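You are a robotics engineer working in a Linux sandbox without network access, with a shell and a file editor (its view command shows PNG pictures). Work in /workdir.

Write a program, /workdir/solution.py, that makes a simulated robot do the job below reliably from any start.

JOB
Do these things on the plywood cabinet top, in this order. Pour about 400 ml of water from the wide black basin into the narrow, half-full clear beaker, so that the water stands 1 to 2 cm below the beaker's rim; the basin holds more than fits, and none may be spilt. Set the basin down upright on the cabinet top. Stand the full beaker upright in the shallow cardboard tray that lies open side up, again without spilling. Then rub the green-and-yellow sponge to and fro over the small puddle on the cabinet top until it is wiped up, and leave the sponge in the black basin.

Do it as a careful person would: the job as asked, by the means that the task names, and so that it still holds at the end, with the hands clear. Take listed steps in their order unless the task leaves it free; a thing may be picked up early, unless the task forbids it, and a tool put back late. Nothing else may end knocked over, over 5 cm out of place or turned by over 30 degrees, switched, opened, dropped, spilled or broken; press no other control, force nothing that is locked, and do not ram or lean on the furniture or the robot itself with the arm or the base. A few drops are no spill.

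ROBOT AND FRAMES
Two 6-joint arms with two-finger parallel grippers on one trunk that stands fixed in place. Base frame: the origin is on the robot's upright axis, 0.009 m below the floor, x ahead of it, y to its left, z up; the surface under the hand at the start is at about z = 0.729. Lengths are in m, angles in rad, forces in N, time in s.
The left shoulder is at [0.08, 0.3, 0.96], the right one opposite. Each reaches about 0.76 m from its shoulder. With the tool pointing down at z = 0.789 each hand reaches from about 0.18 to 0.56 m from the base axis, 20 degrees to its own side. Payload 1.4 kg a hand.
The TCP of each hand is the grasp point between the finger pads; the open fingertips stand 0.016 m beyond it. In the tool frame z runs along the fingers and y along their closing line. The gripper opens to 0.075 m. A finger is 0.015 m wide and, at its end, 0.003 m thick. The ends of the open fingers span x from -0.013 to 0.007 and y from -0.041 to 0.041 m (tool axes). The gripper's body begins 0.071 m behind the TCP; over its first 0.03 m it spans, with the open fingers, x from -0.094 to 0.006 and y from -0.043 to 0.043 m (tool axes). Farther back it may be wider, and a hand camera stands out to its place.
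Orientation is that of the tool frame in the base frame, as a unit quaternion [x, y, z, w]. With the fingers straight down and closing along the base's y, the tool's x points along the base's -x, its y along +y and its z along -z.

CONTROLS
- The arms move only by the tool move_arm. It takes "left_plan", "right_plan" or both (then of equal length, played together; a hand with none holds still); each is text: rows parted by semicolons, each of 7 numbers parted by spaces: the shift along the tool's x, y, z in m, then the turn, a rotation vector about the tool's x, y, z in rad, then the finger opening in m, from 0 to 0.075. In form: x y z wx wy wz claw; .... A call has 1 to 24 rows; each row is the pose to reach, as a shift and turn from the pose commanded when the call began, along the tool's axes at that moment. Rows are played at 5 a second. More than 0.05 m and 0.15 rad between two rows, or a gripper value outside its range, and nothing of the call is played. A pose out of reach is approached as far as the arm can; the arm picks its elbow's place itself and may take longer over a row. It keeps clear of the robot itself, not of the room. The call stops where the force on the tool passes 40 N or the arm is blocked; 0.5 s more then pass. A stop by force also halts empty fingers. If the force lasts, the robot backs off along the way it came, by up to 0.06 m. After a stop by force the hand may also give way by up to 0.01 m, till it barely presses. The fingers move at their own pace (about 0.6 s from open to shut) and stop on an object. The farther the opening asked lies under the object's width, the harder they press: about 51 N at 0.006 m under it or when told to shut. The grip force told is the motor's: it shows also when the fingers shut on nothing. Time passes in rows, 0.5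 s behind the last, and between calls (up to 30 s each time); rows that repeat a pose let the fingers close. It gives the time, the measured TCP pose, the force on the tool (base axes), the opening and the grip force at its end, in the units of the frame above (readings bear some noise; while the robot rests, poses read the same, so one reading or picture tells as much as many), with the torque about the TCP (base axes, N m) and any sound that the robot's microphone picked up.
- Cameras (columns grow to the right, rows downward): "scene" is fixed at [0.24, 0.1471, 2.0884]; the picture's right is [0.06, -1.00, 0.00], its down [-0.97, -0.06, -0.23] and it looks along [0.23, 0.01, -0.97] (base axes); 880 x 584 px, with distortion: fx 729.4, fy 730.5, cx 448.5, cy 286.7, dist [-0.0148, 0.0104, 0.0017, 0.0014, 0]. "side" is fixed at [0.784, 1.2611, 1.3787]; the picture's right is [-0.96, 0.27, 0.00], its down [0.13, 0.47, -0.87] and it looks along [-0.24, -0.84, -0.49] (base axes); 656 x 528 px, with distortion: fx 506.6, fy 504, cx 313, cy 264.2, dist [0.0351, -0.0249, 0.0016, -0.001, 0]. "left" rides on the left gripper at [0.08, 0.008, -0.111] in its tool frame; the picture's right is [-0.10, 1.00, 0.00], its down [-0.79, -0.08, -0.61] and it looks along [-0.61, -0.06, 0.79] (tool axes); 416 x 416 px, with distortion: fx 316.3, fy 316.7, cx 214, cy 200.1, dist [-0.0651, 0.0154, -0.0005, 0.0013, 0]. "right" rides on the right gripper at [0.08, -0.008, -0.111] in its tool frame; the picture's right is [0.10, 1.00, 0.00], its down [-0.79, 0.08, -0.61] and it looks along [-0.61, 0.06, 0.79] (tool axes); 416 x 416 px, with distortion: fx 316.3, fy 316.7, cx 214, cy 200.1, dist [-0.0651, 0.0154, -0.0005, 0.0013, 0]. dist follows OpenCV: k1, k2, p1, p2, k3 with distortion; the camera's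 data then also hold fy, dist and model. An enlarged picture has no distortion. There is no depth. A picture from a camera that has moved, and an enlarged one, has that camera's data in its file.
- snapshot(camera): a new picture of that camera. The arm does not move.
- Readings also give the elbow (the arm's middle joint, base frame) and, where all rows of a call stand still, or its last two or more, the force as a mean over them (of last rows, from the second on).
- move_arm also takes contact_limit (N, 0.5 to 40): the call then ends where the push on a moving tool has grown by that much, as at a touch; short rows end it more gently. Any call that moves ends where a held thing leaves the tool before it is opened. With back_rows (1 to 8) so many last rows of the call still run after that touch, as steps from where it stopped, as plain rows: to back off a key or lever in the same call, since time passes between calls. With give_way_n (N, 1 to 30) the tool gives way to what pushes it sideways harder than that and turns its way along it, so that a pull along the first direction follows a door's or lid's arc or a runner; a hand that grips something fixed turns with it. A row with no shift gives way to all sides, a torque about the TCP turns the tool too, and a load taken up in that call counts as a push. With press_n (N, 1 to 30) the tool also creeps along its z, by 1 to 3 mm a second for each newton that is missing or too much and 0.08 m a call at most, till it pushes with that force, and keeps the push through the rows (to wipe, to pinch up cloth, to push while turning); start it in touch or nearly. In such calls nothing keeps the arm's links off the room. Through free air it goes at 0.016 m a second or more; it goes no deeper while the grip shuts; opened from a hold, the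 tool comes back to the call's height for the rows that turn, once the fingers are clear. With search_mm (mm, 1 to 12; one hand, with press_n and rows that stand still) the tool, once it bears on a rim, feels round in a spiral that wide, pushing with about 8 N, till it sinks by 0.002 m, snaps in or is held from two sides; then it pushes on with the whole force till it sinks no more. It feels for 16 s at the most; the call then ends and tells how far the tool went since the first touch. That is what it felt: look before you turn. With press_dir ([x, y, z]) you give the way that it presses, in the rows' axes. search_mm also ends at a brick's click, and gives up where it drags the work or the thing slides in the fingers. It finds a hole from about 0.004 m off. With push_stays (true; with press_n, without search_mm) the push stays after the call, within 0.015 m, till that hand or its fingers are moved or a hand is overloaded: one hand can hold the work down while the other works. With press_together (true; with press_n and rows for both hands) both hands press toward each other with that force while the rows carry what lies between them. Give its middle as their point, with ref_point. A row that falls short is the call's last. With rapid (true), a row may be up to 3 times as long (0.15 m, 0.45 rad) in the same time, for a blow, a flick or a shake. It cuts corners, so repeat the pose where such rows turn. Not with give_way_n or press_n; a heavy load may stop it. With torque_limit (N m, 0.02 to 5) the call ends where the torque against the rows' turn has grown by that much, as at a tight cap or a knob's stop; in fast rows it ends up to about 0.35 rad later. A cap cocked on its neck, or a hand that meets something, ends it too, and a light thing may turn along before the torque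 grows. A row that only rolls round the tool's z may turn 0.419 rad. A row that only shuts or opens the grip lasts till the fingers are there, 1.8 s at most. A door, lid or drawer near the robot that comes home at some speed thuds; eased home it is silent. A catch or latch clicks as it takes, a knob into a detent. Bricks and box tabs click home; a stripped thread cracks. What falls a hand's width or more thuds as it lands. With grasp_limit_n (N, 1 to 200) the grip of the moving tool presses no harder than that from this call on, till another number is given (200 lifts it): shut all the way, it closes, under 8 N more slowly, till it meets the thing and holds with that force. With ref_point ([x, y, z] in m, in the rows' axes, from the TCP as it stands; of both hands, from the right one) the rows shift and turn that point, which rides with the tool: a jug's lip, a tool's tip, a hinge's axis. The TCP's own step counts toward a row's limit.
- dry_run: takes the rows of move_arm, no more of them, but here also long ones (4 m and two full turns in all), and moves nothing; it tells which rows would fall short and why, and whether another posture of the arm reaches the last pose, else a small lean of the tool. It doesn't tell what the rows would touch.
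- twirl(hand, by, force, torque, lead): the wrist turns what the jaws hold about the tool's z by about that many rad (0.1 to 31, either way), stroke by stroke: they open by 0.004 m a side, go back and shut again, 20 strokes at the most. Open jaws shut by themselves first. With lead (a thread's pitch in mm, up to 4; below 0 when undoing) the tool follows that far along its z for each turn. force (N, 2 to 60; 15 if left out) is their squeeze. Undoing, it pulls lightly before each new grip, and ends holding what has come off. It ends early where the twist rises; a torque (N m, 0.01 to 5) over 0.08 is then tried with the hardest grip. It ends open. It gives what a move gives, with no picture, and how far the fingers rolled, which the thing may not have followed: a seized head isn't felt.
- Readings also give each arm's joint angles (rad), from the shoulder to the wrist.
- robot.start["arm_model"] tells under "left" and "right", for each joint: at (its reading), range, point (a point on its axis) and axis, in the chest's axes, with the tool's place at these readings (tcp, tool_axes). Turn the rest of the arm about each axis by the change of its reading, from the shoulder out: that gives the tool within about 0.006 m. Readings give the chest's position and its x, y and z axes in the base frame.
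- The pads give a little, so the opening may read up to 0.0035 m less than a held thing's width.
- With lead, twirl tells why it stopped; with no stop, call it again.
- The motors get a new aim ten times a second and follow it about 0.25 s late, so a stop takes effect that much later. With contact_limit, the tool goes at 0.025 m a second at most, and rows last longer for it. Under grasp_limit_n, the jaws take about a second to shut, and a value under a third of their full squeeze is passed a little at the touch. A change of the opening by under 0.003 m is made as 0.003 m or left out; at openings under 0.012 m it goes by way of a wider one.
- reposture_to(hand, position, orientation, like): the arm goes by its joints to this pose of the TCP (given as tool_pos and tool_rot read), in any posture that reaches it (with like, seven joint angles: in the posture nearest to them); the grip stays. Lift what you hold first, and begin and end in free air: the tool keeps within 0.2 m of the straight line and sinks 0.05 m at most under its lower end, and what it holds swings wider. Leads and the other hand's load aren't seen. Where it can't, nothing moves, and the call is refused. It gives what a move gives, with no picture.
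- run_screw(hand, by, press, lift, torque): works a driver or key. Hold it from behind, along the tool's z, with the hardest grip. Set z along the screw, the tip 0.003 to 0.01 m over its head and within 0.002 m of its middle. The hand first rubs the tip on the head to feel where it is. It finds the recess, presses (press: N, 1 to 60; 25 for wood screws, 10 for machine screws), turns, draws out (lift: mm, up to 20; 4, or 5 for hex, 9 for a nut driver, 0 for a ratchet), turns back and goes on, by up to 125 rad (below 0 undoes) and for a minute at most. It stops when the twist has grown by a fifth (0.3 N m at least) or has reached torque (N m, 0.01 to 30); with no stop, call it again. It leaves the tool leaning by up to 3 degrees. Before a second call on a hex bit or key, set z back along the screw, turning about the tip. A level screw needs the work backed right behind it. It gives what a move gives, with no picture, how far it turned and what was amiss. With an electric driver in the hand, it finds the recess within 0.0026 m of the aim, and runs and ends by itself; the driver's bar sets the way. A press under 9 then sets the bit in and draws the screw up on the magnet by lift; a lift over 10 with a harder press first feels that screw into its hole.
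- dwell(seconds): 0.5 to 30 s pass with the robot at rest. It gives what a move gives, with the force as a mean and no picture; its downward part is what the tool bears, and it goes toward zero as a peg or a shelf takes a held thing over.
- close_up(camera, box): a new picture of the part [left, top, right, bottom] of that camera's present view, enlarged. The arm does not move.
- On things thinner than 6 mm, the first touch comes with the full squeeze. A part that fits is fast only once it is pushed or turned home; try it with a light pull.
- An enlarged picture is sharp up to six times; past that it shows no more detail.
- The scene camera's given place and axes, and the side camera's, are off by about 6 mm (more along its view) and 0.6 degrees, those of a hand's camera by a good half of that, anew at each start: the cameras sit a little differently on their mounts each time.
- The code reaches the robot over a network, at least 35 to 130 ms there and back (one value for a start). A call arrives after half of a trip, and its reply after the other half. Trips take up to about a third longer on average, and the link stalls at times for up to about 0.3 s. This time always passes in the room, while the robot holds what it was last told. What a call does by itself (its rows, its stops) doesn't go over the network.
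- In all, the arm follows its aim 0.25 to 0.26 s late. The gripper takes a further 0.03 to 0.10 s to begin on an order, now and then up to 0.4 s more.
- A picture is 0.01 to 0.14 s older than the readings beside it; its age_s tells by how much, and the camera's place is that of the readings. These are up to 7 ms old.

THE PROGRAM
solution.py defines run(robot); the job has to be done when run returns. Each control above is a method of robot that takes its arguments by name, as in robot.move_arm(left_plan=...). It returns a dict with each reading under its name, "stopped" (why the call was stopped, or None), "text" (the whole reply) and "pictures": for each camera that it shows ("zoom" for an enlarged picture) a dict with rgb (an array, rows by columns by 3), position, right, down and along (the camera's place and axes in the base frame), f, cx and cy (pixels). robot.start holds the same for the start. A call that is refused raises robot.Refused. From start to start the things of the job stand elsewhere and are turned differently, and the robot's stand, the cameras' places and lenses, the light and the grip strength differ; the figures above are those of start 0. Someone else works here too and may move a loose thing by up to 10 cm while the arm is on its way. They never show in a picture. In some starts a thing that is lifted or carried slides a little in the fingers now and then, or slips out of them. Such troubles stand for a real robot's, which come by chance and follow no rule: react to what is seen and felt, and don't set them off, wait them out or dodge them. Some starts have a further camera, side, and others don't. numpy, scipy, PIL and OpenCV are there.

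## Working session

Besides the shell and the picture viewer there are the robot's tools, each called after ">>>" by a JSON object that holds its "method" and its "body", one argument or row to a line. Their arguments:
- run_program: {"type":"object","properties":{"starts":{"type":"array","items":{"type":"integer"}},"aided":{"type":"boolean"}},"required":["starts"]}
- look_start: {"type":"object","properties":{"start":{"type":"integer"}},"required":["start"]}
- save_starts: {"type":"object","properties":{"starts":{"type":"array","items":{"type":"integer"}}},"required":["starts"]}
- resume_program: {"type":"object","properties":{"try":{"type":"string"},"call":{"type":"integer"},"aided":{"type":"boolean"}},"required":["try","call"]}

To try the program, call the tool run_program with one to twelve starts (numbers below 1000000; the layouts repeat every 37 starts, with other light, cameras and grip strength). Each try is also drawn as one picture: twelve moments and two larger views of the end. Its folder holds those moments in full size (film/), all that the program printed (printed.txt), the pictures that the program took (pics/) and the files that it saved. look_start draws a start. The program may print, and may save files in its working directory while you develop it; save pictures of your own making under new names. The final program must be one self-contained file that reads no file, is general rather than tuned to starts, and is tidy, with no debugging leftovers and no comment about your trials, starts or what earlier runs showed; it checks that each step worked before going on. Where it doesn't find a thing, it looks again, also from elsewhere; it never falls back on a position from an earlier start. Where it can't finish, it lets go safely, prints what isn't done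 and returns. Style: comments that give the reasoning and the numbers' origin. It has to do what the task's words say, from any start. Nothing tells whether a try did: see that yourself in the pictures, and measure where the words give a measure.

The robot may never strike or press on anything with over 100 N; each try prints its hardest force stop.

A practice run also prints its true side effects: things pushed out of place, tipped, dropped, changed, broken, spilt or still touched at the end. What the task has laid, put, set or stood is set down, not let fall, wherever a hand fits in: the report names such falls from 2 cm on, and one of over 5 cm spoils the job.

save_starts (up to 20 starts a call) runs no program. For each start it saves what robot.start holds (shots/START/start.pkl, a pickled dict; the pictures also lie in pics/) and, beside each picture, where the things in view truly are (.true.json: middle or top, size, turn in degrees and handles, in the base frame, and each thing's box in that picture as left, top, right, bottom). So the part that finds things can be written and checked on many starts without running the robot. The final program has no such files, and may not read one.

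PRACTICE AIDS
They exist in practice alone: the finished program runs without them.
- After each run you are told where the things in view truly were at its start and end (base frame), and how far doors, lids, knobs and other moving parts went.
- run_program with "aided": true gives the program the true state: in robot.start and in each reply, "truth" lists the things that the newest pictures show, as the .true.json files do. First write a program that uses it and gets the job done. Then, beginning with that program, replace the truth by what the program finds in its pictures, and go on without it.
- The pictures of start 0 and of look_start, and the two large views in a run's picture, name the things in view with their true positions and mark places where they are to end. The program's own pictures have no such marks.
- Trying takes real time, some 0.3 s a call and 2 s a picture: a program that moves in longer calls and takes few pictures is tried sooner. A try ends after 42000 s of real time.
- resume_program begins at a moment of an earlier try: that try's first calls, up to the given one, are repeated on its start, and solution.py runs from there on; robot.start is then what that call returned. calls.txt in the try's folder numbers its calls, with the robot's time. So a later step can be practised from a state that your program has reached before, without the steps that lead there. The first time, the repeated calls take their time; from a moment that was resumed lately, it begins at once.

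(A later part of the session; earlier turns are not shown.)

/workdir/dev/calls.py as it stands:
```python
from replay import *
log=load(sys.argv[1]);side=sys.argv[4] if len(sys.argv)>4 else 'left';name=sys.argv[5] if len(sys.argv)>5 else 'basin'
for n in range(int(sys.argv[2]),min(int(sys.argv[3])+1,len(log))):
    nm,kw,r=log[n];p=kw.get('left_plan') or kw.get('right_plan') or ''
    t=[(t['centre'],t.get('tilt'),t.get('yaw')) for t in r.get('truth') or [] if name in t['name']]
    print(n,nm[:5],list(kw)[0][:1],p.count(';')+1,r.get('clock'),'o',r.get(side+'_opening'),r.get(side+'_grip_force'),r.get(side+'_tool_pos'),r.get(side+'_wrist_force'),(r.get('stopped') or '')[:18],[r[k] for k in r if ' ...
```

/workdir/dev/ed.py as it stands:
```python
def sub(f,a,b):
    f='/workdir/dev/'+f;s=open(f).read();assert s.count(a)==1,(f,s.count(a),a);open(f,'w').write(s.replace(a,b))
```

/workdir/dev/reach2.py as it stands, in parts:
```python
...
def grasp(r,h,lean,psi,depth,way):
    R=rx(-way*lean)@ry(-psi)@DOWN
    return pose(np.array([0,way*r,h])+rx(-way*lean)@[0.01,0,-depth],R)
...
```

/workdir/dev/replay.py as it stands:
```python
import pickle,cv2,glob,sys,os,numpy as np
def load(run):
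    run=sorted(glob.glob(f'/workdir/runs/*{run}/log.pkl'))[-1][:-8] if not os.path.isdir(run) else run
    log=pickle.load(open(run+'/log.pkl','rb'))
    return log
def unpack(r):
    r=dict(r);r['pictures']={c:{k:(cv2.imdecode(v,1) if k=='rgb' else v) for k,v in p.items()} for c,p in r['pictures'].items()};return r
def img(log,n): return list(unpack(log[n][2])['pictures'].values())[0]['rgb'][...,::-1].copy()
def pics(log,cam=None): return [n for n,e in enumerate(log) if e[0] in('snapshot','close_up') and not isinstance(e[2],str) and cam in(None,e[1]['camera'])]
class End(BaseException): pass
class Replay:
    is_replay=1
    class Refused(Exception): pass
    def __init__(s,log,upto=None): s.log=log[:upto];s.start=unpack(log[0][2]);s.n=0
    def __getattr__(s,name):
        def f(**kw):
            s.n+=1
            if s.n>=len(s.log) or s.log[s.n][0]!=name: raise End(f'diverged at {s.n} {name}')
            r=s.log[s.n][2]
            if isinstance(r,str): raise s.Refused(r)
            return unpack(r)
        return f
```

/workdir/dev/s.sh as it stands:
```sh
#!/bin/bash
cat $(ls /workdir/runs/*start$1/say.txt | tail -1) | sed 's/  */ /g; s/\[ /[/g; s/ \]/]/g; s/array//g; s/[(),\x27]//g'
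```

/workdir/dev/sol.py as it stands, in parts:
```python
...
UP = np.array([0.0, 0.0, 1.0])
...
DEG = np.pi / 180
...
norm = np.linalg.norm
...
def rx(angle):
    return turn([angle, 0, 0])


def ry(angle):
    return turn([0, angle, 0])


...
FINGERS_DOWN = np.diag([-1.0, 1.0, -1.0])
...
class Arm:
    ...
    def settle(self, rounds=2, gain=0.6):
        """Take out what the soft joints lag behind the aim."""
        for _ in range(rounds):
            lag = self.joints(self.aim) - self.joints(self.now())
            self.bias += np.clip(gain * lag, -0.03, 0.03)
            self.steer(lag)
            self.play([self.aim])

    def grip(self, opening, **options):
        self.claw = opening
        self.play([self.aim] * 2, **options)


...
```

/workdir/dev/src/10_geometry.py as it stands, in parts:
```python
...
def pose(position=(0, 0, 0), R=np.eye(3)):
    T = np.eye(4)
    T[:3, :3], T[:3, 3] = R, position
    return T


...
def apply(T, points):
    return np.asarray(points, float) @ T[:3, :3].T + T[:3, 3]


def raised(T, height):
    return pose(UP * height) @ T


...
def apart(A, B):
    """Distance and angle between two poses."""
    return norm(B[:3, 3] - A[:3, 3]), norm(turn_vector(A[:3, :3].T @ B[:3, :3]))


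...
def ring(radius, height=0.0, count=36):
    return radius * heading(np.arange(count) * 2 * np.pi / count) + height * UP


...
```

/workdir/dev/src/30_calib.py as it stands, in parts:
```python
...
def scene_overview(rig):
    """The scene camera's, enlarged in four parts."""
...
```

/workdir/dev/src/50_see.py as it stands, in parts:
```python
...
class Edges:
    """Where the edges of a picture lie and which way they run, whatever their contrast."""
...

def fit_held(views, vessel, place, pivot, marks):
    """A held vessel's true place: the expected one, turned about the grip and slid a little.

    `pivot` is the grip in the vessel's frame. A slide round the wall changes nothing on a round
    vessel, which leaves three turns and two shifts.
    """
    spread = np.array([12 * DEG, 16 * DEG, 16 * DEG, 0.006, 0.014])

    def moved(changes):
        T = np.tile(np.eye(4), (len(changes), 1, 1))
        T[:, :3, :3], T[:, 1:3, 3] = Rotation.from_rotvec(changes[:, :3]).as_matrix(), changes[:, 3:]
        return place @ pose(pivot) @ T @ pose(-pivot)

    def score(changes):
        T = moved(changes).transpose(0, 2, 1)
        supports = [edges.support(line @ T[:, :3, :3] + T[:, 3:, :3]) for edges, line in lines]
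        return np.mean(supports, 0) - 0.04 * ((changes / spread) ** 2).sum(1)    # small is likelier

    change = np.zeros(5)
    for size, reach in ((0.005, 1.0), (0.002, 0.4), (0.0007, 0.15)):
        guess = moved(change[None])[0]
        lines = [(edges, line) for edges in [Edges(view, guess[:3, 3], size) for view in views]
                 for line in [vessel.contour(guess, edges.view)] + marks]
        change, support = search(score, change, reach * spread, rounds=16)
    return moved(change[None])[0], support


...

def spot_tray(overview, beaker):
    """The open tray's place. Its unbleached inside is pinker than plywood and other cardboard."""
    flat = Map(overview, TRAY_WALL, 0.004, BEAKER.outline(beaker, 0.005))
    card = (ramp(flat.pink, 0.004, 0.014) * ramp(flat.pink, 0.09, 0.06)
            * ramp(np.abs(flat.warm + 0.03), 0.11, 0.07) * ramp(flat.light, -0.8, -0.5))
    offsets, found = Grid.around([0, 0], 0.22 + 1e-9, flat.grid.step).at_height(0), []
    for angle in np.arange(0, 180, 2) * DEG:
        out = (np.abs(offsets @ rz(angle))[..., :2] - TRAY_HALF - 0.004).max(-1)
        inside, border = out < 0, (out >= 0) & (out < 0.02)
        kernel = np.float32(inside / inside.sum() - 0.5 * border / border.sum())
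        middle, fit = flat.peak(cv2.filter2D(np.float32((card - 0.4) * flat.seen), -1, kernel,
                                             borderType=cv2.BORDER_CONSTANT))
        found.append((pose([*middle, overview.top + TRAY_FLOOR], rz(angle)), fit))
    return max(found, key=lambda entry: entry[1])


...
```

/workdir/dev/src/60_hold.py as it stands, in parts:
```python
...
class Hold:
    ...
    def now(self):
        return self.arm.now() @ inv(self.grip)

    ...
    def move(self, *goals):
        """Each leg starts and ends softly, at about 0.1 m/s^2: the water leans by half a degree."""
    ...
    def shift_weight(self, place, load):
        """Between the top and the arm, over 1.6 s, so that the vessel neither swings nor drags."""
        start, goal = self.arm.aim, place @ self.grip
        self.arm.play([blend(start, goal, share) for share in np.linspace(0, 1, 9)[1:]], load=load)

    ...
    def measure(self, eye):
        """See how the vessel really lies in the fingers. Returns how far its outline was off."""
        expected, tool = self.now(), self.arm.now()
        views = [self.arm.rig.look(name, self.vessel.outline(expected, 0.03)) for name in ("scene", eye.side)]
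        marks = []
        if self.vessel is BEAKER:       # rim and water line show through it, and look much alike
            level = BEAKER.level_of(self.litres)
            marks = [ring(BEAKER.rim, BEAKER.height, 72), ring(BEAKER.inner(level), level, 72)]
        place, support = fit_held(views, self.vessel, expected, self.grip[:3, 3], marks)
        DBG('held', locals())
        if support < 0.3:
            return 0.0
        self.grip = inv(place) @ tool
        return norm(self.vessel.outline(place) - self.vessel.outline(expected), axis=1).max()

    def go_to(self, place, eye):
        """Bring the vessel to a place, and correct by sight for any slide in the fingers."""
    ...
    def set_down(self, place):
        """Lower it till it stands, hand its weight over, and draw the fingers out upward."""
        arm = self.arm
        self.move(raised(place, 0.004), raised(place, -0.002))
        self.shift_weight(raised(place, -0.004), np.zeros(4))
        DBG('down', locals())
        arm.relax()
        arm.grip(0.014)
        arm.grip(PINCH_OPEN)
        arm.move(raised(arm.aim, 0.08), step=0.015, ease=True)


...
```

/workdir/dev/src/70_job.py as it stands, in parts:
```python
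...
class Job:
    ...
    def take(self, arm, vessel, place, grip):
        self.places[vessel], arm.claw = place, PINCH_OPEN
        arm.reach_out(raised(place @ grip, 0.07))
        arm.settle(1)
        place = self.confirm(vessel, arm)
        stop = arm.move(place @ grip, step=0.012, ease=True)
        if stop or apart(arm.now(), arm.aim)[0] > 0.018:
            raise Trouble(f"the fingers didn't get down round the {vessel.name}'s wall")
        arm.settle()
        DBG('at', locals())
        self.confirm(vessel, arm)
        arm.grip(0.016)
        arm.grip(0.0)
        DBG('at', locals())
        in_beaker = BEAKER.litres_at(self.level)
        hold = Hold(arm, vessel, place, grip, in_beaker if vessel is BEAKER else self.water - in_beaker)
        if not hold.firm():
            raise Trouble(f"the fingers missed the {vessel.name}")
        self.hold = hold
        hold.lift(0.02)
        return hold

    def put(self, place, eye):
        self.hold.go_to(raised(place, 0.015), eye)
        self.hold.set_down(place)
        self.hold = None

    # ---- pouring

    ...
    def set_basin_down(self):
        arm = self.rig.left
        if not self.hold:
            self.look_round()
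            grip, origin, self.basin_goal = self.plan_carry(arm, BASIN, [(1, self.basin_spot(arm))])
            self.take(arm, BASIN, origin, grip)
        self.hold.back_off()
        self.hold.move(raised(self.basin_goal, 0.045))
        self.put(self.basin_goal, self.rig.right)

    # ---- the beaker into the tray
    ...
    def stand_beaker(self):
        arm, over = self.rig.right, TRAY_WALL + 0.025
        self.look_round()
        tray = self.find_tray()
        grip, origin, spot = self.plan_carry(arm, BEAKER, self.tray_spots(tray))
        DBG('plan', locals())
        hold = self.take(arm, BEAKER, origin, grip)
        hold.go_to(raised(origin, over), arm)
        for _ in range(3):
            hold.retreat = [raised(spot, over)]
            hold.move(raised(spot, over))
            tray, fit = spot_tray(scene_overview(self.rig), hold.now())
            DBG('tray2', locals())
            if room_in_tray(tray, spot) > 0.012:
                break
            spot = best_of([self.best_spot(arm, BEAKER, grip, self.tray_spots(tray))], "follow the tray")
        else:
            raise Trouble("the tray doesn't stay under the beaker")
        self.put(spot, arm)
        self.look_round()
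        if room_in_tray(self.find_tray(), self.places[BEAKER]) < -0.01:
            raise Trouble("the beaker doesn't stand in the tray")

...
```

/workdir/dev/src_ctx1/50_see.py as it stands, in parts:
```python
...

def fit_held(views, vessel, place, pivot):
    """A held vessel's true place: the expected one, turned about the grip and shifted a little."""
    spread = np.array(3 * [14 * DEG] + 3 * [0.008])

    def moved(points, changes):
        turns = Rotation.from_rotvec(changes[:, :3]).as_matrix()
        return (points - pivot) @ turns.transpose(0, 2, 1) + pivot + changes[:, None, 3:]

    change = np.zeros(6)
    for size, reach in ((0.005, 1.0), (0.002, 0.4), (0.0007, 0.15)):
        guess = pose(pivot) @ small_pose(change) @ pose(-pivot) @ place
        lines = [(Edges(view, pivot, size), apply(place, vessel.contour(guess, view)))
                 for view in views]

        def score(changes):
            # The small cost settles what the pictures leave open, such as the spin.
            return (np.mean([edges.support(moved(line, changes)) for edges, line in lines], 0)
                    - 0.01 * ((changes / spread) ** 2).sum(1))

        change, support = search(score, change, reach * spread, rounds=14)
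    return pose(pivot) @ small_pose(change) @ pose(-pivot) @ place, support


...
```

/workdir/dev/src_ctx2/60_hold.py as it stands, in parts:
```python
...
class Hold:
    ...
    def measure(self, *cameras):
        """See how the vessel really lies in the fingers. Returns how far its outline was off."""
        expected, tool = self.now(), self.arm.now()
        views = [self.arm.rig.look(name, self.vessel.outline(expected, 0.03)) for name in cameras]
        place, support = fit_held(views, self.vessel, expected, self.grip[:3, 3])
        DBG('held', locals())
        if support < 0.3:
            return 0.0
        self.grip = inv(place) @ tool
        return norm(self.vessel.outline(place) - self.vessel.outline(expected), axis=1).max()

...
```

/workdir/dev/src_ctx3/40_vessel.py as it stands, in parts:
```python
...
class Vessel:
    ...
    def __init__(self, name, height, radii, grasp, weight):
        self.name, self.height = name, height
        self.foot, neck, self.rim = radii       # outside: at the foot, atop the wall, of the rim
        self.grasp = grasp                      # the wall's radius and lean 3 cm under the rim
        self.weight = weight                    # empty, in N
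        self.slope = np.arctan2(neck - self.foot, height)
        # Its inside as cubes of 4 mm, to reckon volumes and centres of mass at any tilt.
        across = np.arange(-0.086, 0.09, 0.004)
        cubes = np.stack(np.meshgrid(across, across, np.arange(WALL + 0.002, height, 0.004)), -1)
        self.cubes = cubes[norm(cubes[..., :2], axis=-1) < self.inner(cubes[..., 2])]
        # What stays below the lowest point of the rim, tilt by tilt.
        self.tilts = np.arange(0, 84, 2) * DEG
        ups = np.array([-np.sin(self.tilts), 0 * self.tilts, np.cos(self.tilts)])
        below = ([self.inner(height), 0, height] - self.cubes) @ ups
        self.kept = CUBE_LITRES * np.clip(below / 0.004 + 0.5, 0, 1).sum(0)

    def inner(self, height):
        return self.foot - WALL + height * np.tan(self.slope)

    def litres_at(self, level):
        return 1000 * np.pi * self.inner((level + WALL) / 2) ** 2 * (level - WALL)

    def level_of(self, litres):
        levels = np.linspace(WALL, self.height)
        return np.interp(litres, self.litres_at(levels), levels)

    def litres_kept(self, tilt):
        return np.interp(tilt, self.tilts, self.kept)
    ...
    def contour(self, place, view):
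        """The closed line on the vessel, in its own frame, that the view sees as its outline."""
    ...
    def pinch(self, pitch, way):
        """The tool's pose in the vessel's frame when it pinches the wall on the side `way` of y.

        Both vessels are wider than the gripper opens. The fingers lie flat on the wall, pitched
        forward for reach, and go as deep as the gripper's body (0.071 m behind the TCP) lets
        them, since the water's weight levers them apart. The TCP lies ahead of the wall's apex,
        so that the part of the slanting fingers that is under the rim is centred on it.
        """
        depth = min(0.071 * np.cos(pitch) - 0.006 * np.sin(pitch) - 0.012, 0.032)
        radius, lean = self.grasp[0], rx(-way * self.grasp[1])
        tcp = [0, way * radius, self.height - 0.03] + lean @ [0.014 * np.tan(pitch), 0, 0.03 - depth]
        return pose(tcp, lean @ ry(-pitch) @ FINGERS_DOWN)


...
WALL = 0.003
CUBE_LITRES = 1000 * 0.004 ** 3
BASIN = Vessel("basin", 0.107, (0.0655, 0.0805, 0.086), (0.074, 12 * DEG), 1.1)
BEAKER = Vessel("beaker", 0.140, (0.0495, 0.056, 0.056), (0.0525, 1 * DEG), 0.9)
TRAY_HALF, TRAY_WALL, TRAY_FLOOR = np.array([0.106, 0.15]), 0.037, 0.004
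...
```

```bash
cd /workdir/dev; python3 calls.py 016_start9 184 208 right beaker | grep -v close | cut -c1-170; cat > t_slip.py <<'E'
from replay import *
from scipy.spatial.transform import Rotation as R
# per hold: slides (change of the true centre in the tool frame) and losses
for d in sorted(glob.glob('/workdir/runs/%s*'%sys.argv[1])):
    if not os.path.exists(d+'/log.pkl'): continue
    log=load(d);prev={};out=[];holds=0
    top=[t for t in log[0][2].get('truth') or [] if 'plywood' in t['name']]
    if not top: continue
    top=top[0]['top'][2]
    for n,(nm,kw,r) in enumerate(log):
        if nm!='move_arm' or isinstance(r,str): continue
        side='left' if 'left_plan' in kw else 'right';ves='basin' if side=='left' else 'beaker'
        t=[t for t in r.get('truth') or [] if ves in t['name']]
        if not t: continue
        t=t[0];o=r[side+'_opening'];c=R.from_quat(r[side+'_tool_rot']).inv().apply(np.array(t['centre'])-r[side+'_tool_pos']);h=t['foot_top_z'][0]-top
        held=r[side+'_grip_force']>25 and o<.015
        if side in prev and held:
            c0,h0,t0,t1=prev[side];dc=np.linalg.norm(c-c0)
            if o<.0012: out.append('%s LOST n%d %.0f-%.0fs h%d'%(ves,n,t1-t0,r['clock']-t0,h0*1e3));prev.pop(side);continue
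            if dc>.0055: out.append('%s slid%d n%d %.0f-%.0fs h%d'%(ves,dc*1e3,n,t1-t0,r['clock']-t0,h0*1e3))
            prev[side]=(c,h,t0,r['clock'])
        elif held and o>.0012: prev[side]=(c,h,r['clock'],r['clock']);holds+=1
        else: prev.pop(side,0)
    print(d.split('/')[-1],holds,'; '.join(out))
E
python3 t_slip.py '01[1-6]'
```

```text
186 move_ r 9 251.3 o 0.0449 0.0 [0.3487, -0.2978, 1.0029] [-5.2, -1.1, -3.9]   [([0.487, -0.234, 0.793], 1, 72.0)]
187 move_ r 6 253.3 o 0.0449 0.1 [0.5015, -0.2834, 0.901] [-7.8, 1.1, -1.4]   [([0.487, -0.234, 0.793], 1, 72.0)]
188 move_ r 1 254.2 o 0.0449 0.0 [0.5043, -0.2833, 0.9047] [-3.3, -0.3, -0.9]   [([0.487, -0.234, 0.793], 1, 72.0)]
190 move_ r 10 257.0 o 0.0449 0.0 [0.5019, -0.2827, 0.8352] [0.4, -0.5, 2.9]   [([0.487, -0.234, 0.793], 1, 72.0)]
191 move_ r 1 258.0 o 0.0449 0.0 [0.5005, -0.2828, 0.832] [-1.1, -0.8, 3.0]   [([0.487, -0.234, 0.793], 1, 72.0)]
192 move_ r 1 258.9 o 0.0449 0.0 [0.5007, -0.2816, 0.831] [-4.6, 0.0, 1.1]   [([0.487, -0.234, 0.793], 1, 72.0)]
194 move_ r 2 260.3 o 0.0158 0.0 [0.5007, -0.2814, 0.8311] [-3.5, -1.0, 1.4]   [([0.487, -0.234, 0.793], 1, 72.0)]
195 move_ r 2 261.6 o 0.0065 58.8 [0.5005, -0.2805, 0.8311] [-1.5, 0.3, 2.2]   [([0.492, -0.231, 0.794], 1, 67.0)]
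196 move_ r 8 263.8 o 0.0065 58.9 [0.5012, -0.2804, 0.8354] [-1.4, 0.1, -12.4]   [([0.492, -0.231, 0.795], 1, 67.0)]
197 move_ r 4 265.2 o 0.0065 59.0 [0.501, -0.2811, 0.8488] [0.9, 0.3, -12.2]   [([0.491, -0.232, 0.808], 1, 67.0)]
198 move_ r 7 267.2 o 0.0065 58.7 [0.5017, -0.2817, 0.8904] [0.9, 0.5, -13.9]   [([0.492, -0.232, 0.849], 1, 67.0)]
201 move_ r 4 269.9 o 0.0065 59.6 [0.5025, -0.2854, 0.8891] [-8.9, 0.2, -10.8]   [([0.489, -0.237, 0.849], 0, 72.0)]
204 move_ r 3 272.4 o 0.0065 59.1 [0.5031, -0.2846, 0.8868] [4.8, 0.2, -10.1]   [([0.49, -0.239, 0.845], 1, 72.0)]
205 move_ r 1 273.3 o 0.0065 58.9 [0.5035, -0.2841, 0.8891] [9.0, -0.3, -11.0]   [([0.49, -0.238, 0.847], 1, 72.0)]
206 move_ r 12 276.3 o 0.0 44.8 [0.6262, -0.2301, 0.948] [-0.2, -0.8, 0.1] stopped in row 9 (  [([0.575, -0.233, 0.794], 1, 64.0)]
207 move_ l 2 277.3 o 0.0 45.6 [0.6262, -0.2301, 0.948] [0.0, 0.1, 0.8]   [([0.575, -0.233, 0.794], 1, 64.0)]
208 move_ l 1 278.2 o 0.0 44.9 [0.6262, -0.2301, 0.948] [0.2, -0.1, 0.3]   [([0.575, -0.233, 0.794], 1, 64.0)]
011_start19 2 
012_start0 2 basin slid6 n50 0-2s h0; basin slid7 n56 13-17s h81; basin slid5 n88 44-50s h89; basin slid8 n89 50-53s h145; basin slid7 n97 59-61s h17; beaker slid8 n137 10-14s h61
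012_start13 2 basin slid8 n55 4-12s h-2; basin slid9 n56 12-16s h37; basin slid12 n71 34-37s h118
012_start6 3 basin LOST n51 2-4s h0; beaker slid8 n163 10-15s h76
013_start0 2 basin slid6 n50 0-2s h0; basin slid6 n58 14-18s h82; basin slid6 n84 42-48s h91; basin slid7 n85 48-51s h148; beaker slid7 n130 10-14s h60
013_start1 3 basin LOST n51 2-4s h0; beaker slid5 n151 11-16s h68
013_start13 2 basin slid7 n50 0-2s h0; basin slid7 n55 4-13s h21; basin slid5 n58 14-17s h87; basin slid7 n81 40-45s h111; basin slid6 n82 45-49s h164; basin slid7 n83 49-51s h94
013_start2 2 beaker slid6 n136 13-18s h56
013_start3 2 basin slid6 n58 14-17s h81
013_start6 2 basin LOST n58 13-16s h90; basin slid82 n114 4-13s h45; basin LOST n115 13-14s h-23
016_start10 2 
016_start11 2 basin slid7 n59 8-11s h91; beaker slid7 n138 14-18s h56
016_start2 6 
016_start4 2 basin slid6 n56 4-7s h12
016_start5 2 
016_start7 2 beaker slid6 n138 13-17s h49; beaker slid6 n143 17-22s h55; beaker slid8 n148 22-26s h55
016_start8 6 
016_start9 4 basin slid5 n88 39-44s h81; basin slid8 n89 44-48s h132; basin slid8 n90 48-50s h79; beaker slid9 n133 6-9s h54; beaker slid10 n141 14-18s h25; beaker slid11 n146 18-23s h51; beaker LOST n206 12-15s h55
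```

```bash
cd /workdir/dev; python3 calls.py 016_start9 127 166 right beaker | grep -v close | cut -c1-170;  ./s.sh 9 | sed -n '/ tray /,/down/p' | head -16 | grep -E "held|down" | cut -c1-150; python3 -c "
from replay import *
log=load('016_start9');print(log[206][2]['stopped'])"
```

```text
127 move_ r 2 190.2 o 0.006 59.0 [0.5618, -0.0145, 0.8339] [1.3, 1.0, 1.0]   [([0.553, 0.029, 0.791], 2, 66.0)]
128 move_ r 8 192.4 o 0.006 59.1 [0.5602, -0.015, 0.8381] [-6.6, -4.1, -10.5]   [([0.551, 0.027, 0.791], 1, 66.0)]
129 move_ r 4 193.8 o 0.006 59.3 [0.5613, -0.0151, 0.8481] [-2.2, -0.7, -12.1]   [([0.552, 0.027, 0.8], 1, 66.0)]
130 move_ r 7 195.9 o 0.006 59.1 [0.5618, -0.0143, 0.892] [-8.3, -5.1, -13.4]   [([0.553, 0.028, 0.845], 1, 66.0)]
133 move_ r 6 198.9 o 0.006 58.9 [0.5578, -0.0204, 0.8992] [3.3, 2.2, -7.3]   [([0.53, 0.02, 0.849], 6, 74.0)]
136 move_ r 3 201.4 o 0.006 59.0 [0.5478, -0.0287, 0.8882] [0.9, 0.0, -9.0]   [([0.524, 0.01, 0.838], 9, 69.0)]
139 move_ r 3 203.7 o 0.006 59.1 [0.5441, -0.0294, 0.8933] [-5.6, -3.1, -8.7]   [([0.52, 0.008, 0.843], 10, 69.0)]
140 move_ r 1 204.5 o 0.006 59.1 [0.5392, -0.0298, 0.88] [10.2, 5.8, -8.2]   [([0.515, 0.006, 0.829], 12, 70.0)]
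141 move_ r 17 208.6 o 0.006 59.6 [0.6126, -0.2501, 0.9033] [-4.3, 0.9, -8.6]   [([0.585, -0.206, 0.854], 11, 70.0)]
146 move_ r 11 213.1 o 0.0058 59.1 [0.5166, -0.2816, 0.8947] [7.2, 0.8, -8.4]   [([0.499, -0.237, 0.849], 11, 67.0)]
151 move_ r 7 216.3 o 0.0058 59.6 [0.5157, -0.2804, 0.8522] [0.0, -0.3, -7.5]   [([0.498, -0.237, 0.808], 10, 67.0)]
154 move_ r 4 219.1 o 0.0058 58.8 [0.5167, -0.2802, 0.8532] [0.2, 1.4, -9.4]   [([0.499, -0.234, 0.809], 2, 73.0)]
157 move_ r 3 221.8 o 0.0058 59.1 [0.5139, -0.2806, 0.8553] [-6.8, 1.0, -11.6]   [([0.496, -0.233, 0.813], 3, 71.0)]
160 move_ r 3 224.3 o 0.0058 58.9 [0.5161, -0.28, 0.856] [7.0, 1.2, -9.7]   [([0.499, -0.232, 0.814], 2, 71.0)]
161 move_ r 1 225.1 o 0.0058 58.8 [0.5128, -0.2801, 0.8606] [6.1, 0.4, -8.0]   [([0.496, -0.232, 0.818], 1, 71.0)]
162 move_ r 3 226.4 o 0.0058 58.8 [0.5129, -0.2803, 0.8561] [-0.4, 0.1, -6.2]   [([0.497, -0.232, 0.814], 1, 71.0)]
163 move_ r 3 227.6 o 0.0058 58.8 [0.5122, -0.2804, 0.8482] [-1.7, 0.2, -6.9]   [([0.496, -0.232, 0.807], 1, 71.0)]
164 move_ r 8 229.8 o 0.0058 58.9 [0.5057, -0.2822, 0.8348] [-3.6, 0.1, -0.8]   [([0.489, -0.234, 0.795], 3, 72.0)]
165 move_ r 2 230.9 o 0.0139 0.1 [0.5048, -0.2819, 0.8344] [-1.3, -0.1, -0.4]   [([0.487, -0.234, 0.793], 1, 72.0)]
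166 move_ r 2 232.1 o 0.0449 0.0 [0.5053, -0.2822, 0.8346] [-0.3, -0.2, 0.1]   [([0.487, -0.234, 0.793], 1, 72.0)]
[132 196s] held 0.45 rot [2.8 -7.3 -8.6] shift [0.3 1.5 4.1] lag [-0.7 3.9 -3.7] o 0.006 err [4.6 2.3 -0.2] tilt 8.0 1
[135 199s] held 0.42 rot [1.8 -2.4 6.1] shift [-0.3 -2.9 0.5] lag [-4.7 -3.6 0.5] o 0.006 err [8.7 2.9 2.9] tilt 4.5 6
[138 201s] held 0.46 rot [1.3 -1.4 -1.2] shift [-0. 1.8 0.3] lag [-15.3 -9.1 -10.3] o 0.006 err [10.2 4.3 2.9] tilt 3.1 9
[153 216s] held 0.47 rot [-3.7 7.2 -5.7] shift [-0.5 0.8 3.3] lag [3.2 2. -2.8] o 0.0058 err [0.2 -0.2 -8.9] tilt 8.6 10
[156 219s] held 0.48 rot [-1.6 -0.2 1.6] shift [0. 0.4 4.7] lag [5.1 1.9 -6.] o 0.0058 err [0.  -2.7 -13.9] tilt 1.6 2
[159 222s] held 0.49 rot [-0.8 0.6 -0.3] shift [0. 1. -0.8] lag [2.3 1.1 -8.4] o 0.0058 err [-0.3 -3.8 -13.9] tilt 2.4 3
stopped in row 9 (right hand): the held thing left the tool; the commanded pose is now the measured one
```

```bash
cd /workdir/dev; cat > p.py <<'E'
from ed import sub
sub('src/40_vessel.py','''        self.grasp = grasp                      # the wall's radius and lean 3 cm under the rim
''','''        self.grasp = grasp                      # see pinch()
''')
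sub('src/40_vessel.py','''    def level_of(self, litres):
        levels = np.linspace(WALL, self.height)
        return np.interp(litres, self.litres_at(levels), levels)

''','')
sub('src/40_vessel.py','''        them, since the water's weight levers them apart. The TCP lies ahead of the wall's apex,
        so that the part of the slanting fingers that is under the rim is centred on it.
''','''        them, since the water's weight levers them apart. `grasp` gives the wall's radius and lean
        3 cm under the rim, and how far the TCP lies ahead of the wall's apex: a thick rim meets
        the slanting fingers behind their pads, and a squeeze beside the apex spins the vessel.
''')
sub('src/40_vessel.py','''        radius, lean = self.grasp[0], rx(-way * self.grasp[1])
        tcp = [0, way * radius, self.height - 0.03] + lean @ [0.014 * np.tan(pitch), 0, 0.03 - depth]
        return pose(tcp, lean @ ry(-pitch) @ FINGERS_DOWN)''','''        radius, lean, ahead = self.grasp
        return (pose([ahead, way * radius, self.height - 0.03], rx(-way * lean))
                @ pose((0.03 - depth) * UP, ry(-pitch) @ FINGERS_DOWN))''')
sub('src/40_vessel.py','(0.074, 12 * DEG)','(0.075, 12 * DEG, 0.008)')
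sub('src/40_vessel.py','(0.0525, 1 * DEG)','(0.0535, 1 * DEG, 0.0)')
sub('src/50_see.py','def fit_held(views, vessel, place, pivot, marks):','def fit_held(views, vessel, place, pivot):')
sub('src/50_see.py','''        lines = [(edges, line) for edges in [Edges(view, guess[:3, 3], size) for view in views]
                 for line in [vessel.contour(guess, edges.view)] + marks]''','''        lines = [(Edges(view, guess[:3, 3], size), vessel.contour(guess, view)) for view in views]''')
sub('src/50_see.py','''def spot_tray(overview, beaker):
    """The open tray's place. Its unbleached inside is pinker than plywood and other cardboard."""
''','''def spot_tray(overview, beaker, last=None):
    """The open tray's place. Its unbleached inside is pinker than plywood and other cardboard.

    Where the arm hides one of its ends, many places fit; then the nearest to the last one counts.
    """
''')
sub('src/50_see.py','''    for angle in np.arange(0, 180, 2) * DEG:
        out =''','''    doubt = 0 if last is None else 0.4 * norm(flat.grid.xy - last[:2, 3], axis=-1)
    for angle in np.arange(0, 180, 2) * DEG:
        out =''')
sub('src/50_see.py','''                                             borderType=cv2.BORDER_CONSTANT))
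        found.append((pose''','''                                             borderType=cv2.BORDER_CONSTANT) - doubt)
        found.append((pose''')
sub('src/60_hold.py','''        marks = []
        if self.vessel is BEAKER:       # rim and water line show through it, and look much alike
            level = BEAKER.level_of(self.litres)
            marks = [ring(BEAKER.rim, BEAKER.height, 72), ring(BEAKER.inner(level), level, 72)]
        place, support = fit_held(views, self.vessel, expected, self.grip[:3, 3], marks)''','''        place, support = fit_held(views, self.vessel, expected, self.grip[:3, 3])''')
sub('src/60_hold.py','''        self.shift_weight(raised(place, -0.004), np.zeros(4))
''','''        # The soft arm has stopped where the vessel stands, even if that has slid in the fingers.
        self.shift_weight(raised(place, self.now()[2, 3] - place[2, 3] - 0.002), np.zeros(4))
''')
sub('src/70_job.py','''        arm.grip(0.016)
        arm.grip(0.0)
''','''        arm.grip(0.016)
        for force in (2, 4, 7, 15, 200):    # by degrees: a snap would jolt water over the rim
            arm.grip(0.0, grasp_limit_n=force)
''')
sub('src/70_job.py','''    def put(self, place, eye):
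        self.hold.go_to(raised(place, 0.015), eye)
        self.hold.set_down(place)
        self.hold = None

''','')
sub('src/70_job.py','''        self.put(self.basin_goal, self.rig.right)
''','''        self.hold.go_to(raised(self.basin_goal, 0.015), self.rig.right)
        self.hold.set_down(self.basin_goal)
        self.hold = None
''')
sub('src/70_job.py','''        hold.go_to(raised(origin, over), arm)
''','''        hold.move(raised(origin, over))
        arm.settle(1)
''')
sub('src/70_job.py','scene_overview(self.rig), hold.now())','scene_overview(self.rig), hold.now(), tray)')
sub('src/70_job.py','''        self.put(spot, arm)
''','''        hold.move(raised(spot, 0.015))
        hold.set_down(spot)
        self.hold = None
''')
E
python3 p.py; ./mk.sh
```

```text
(no output)
```

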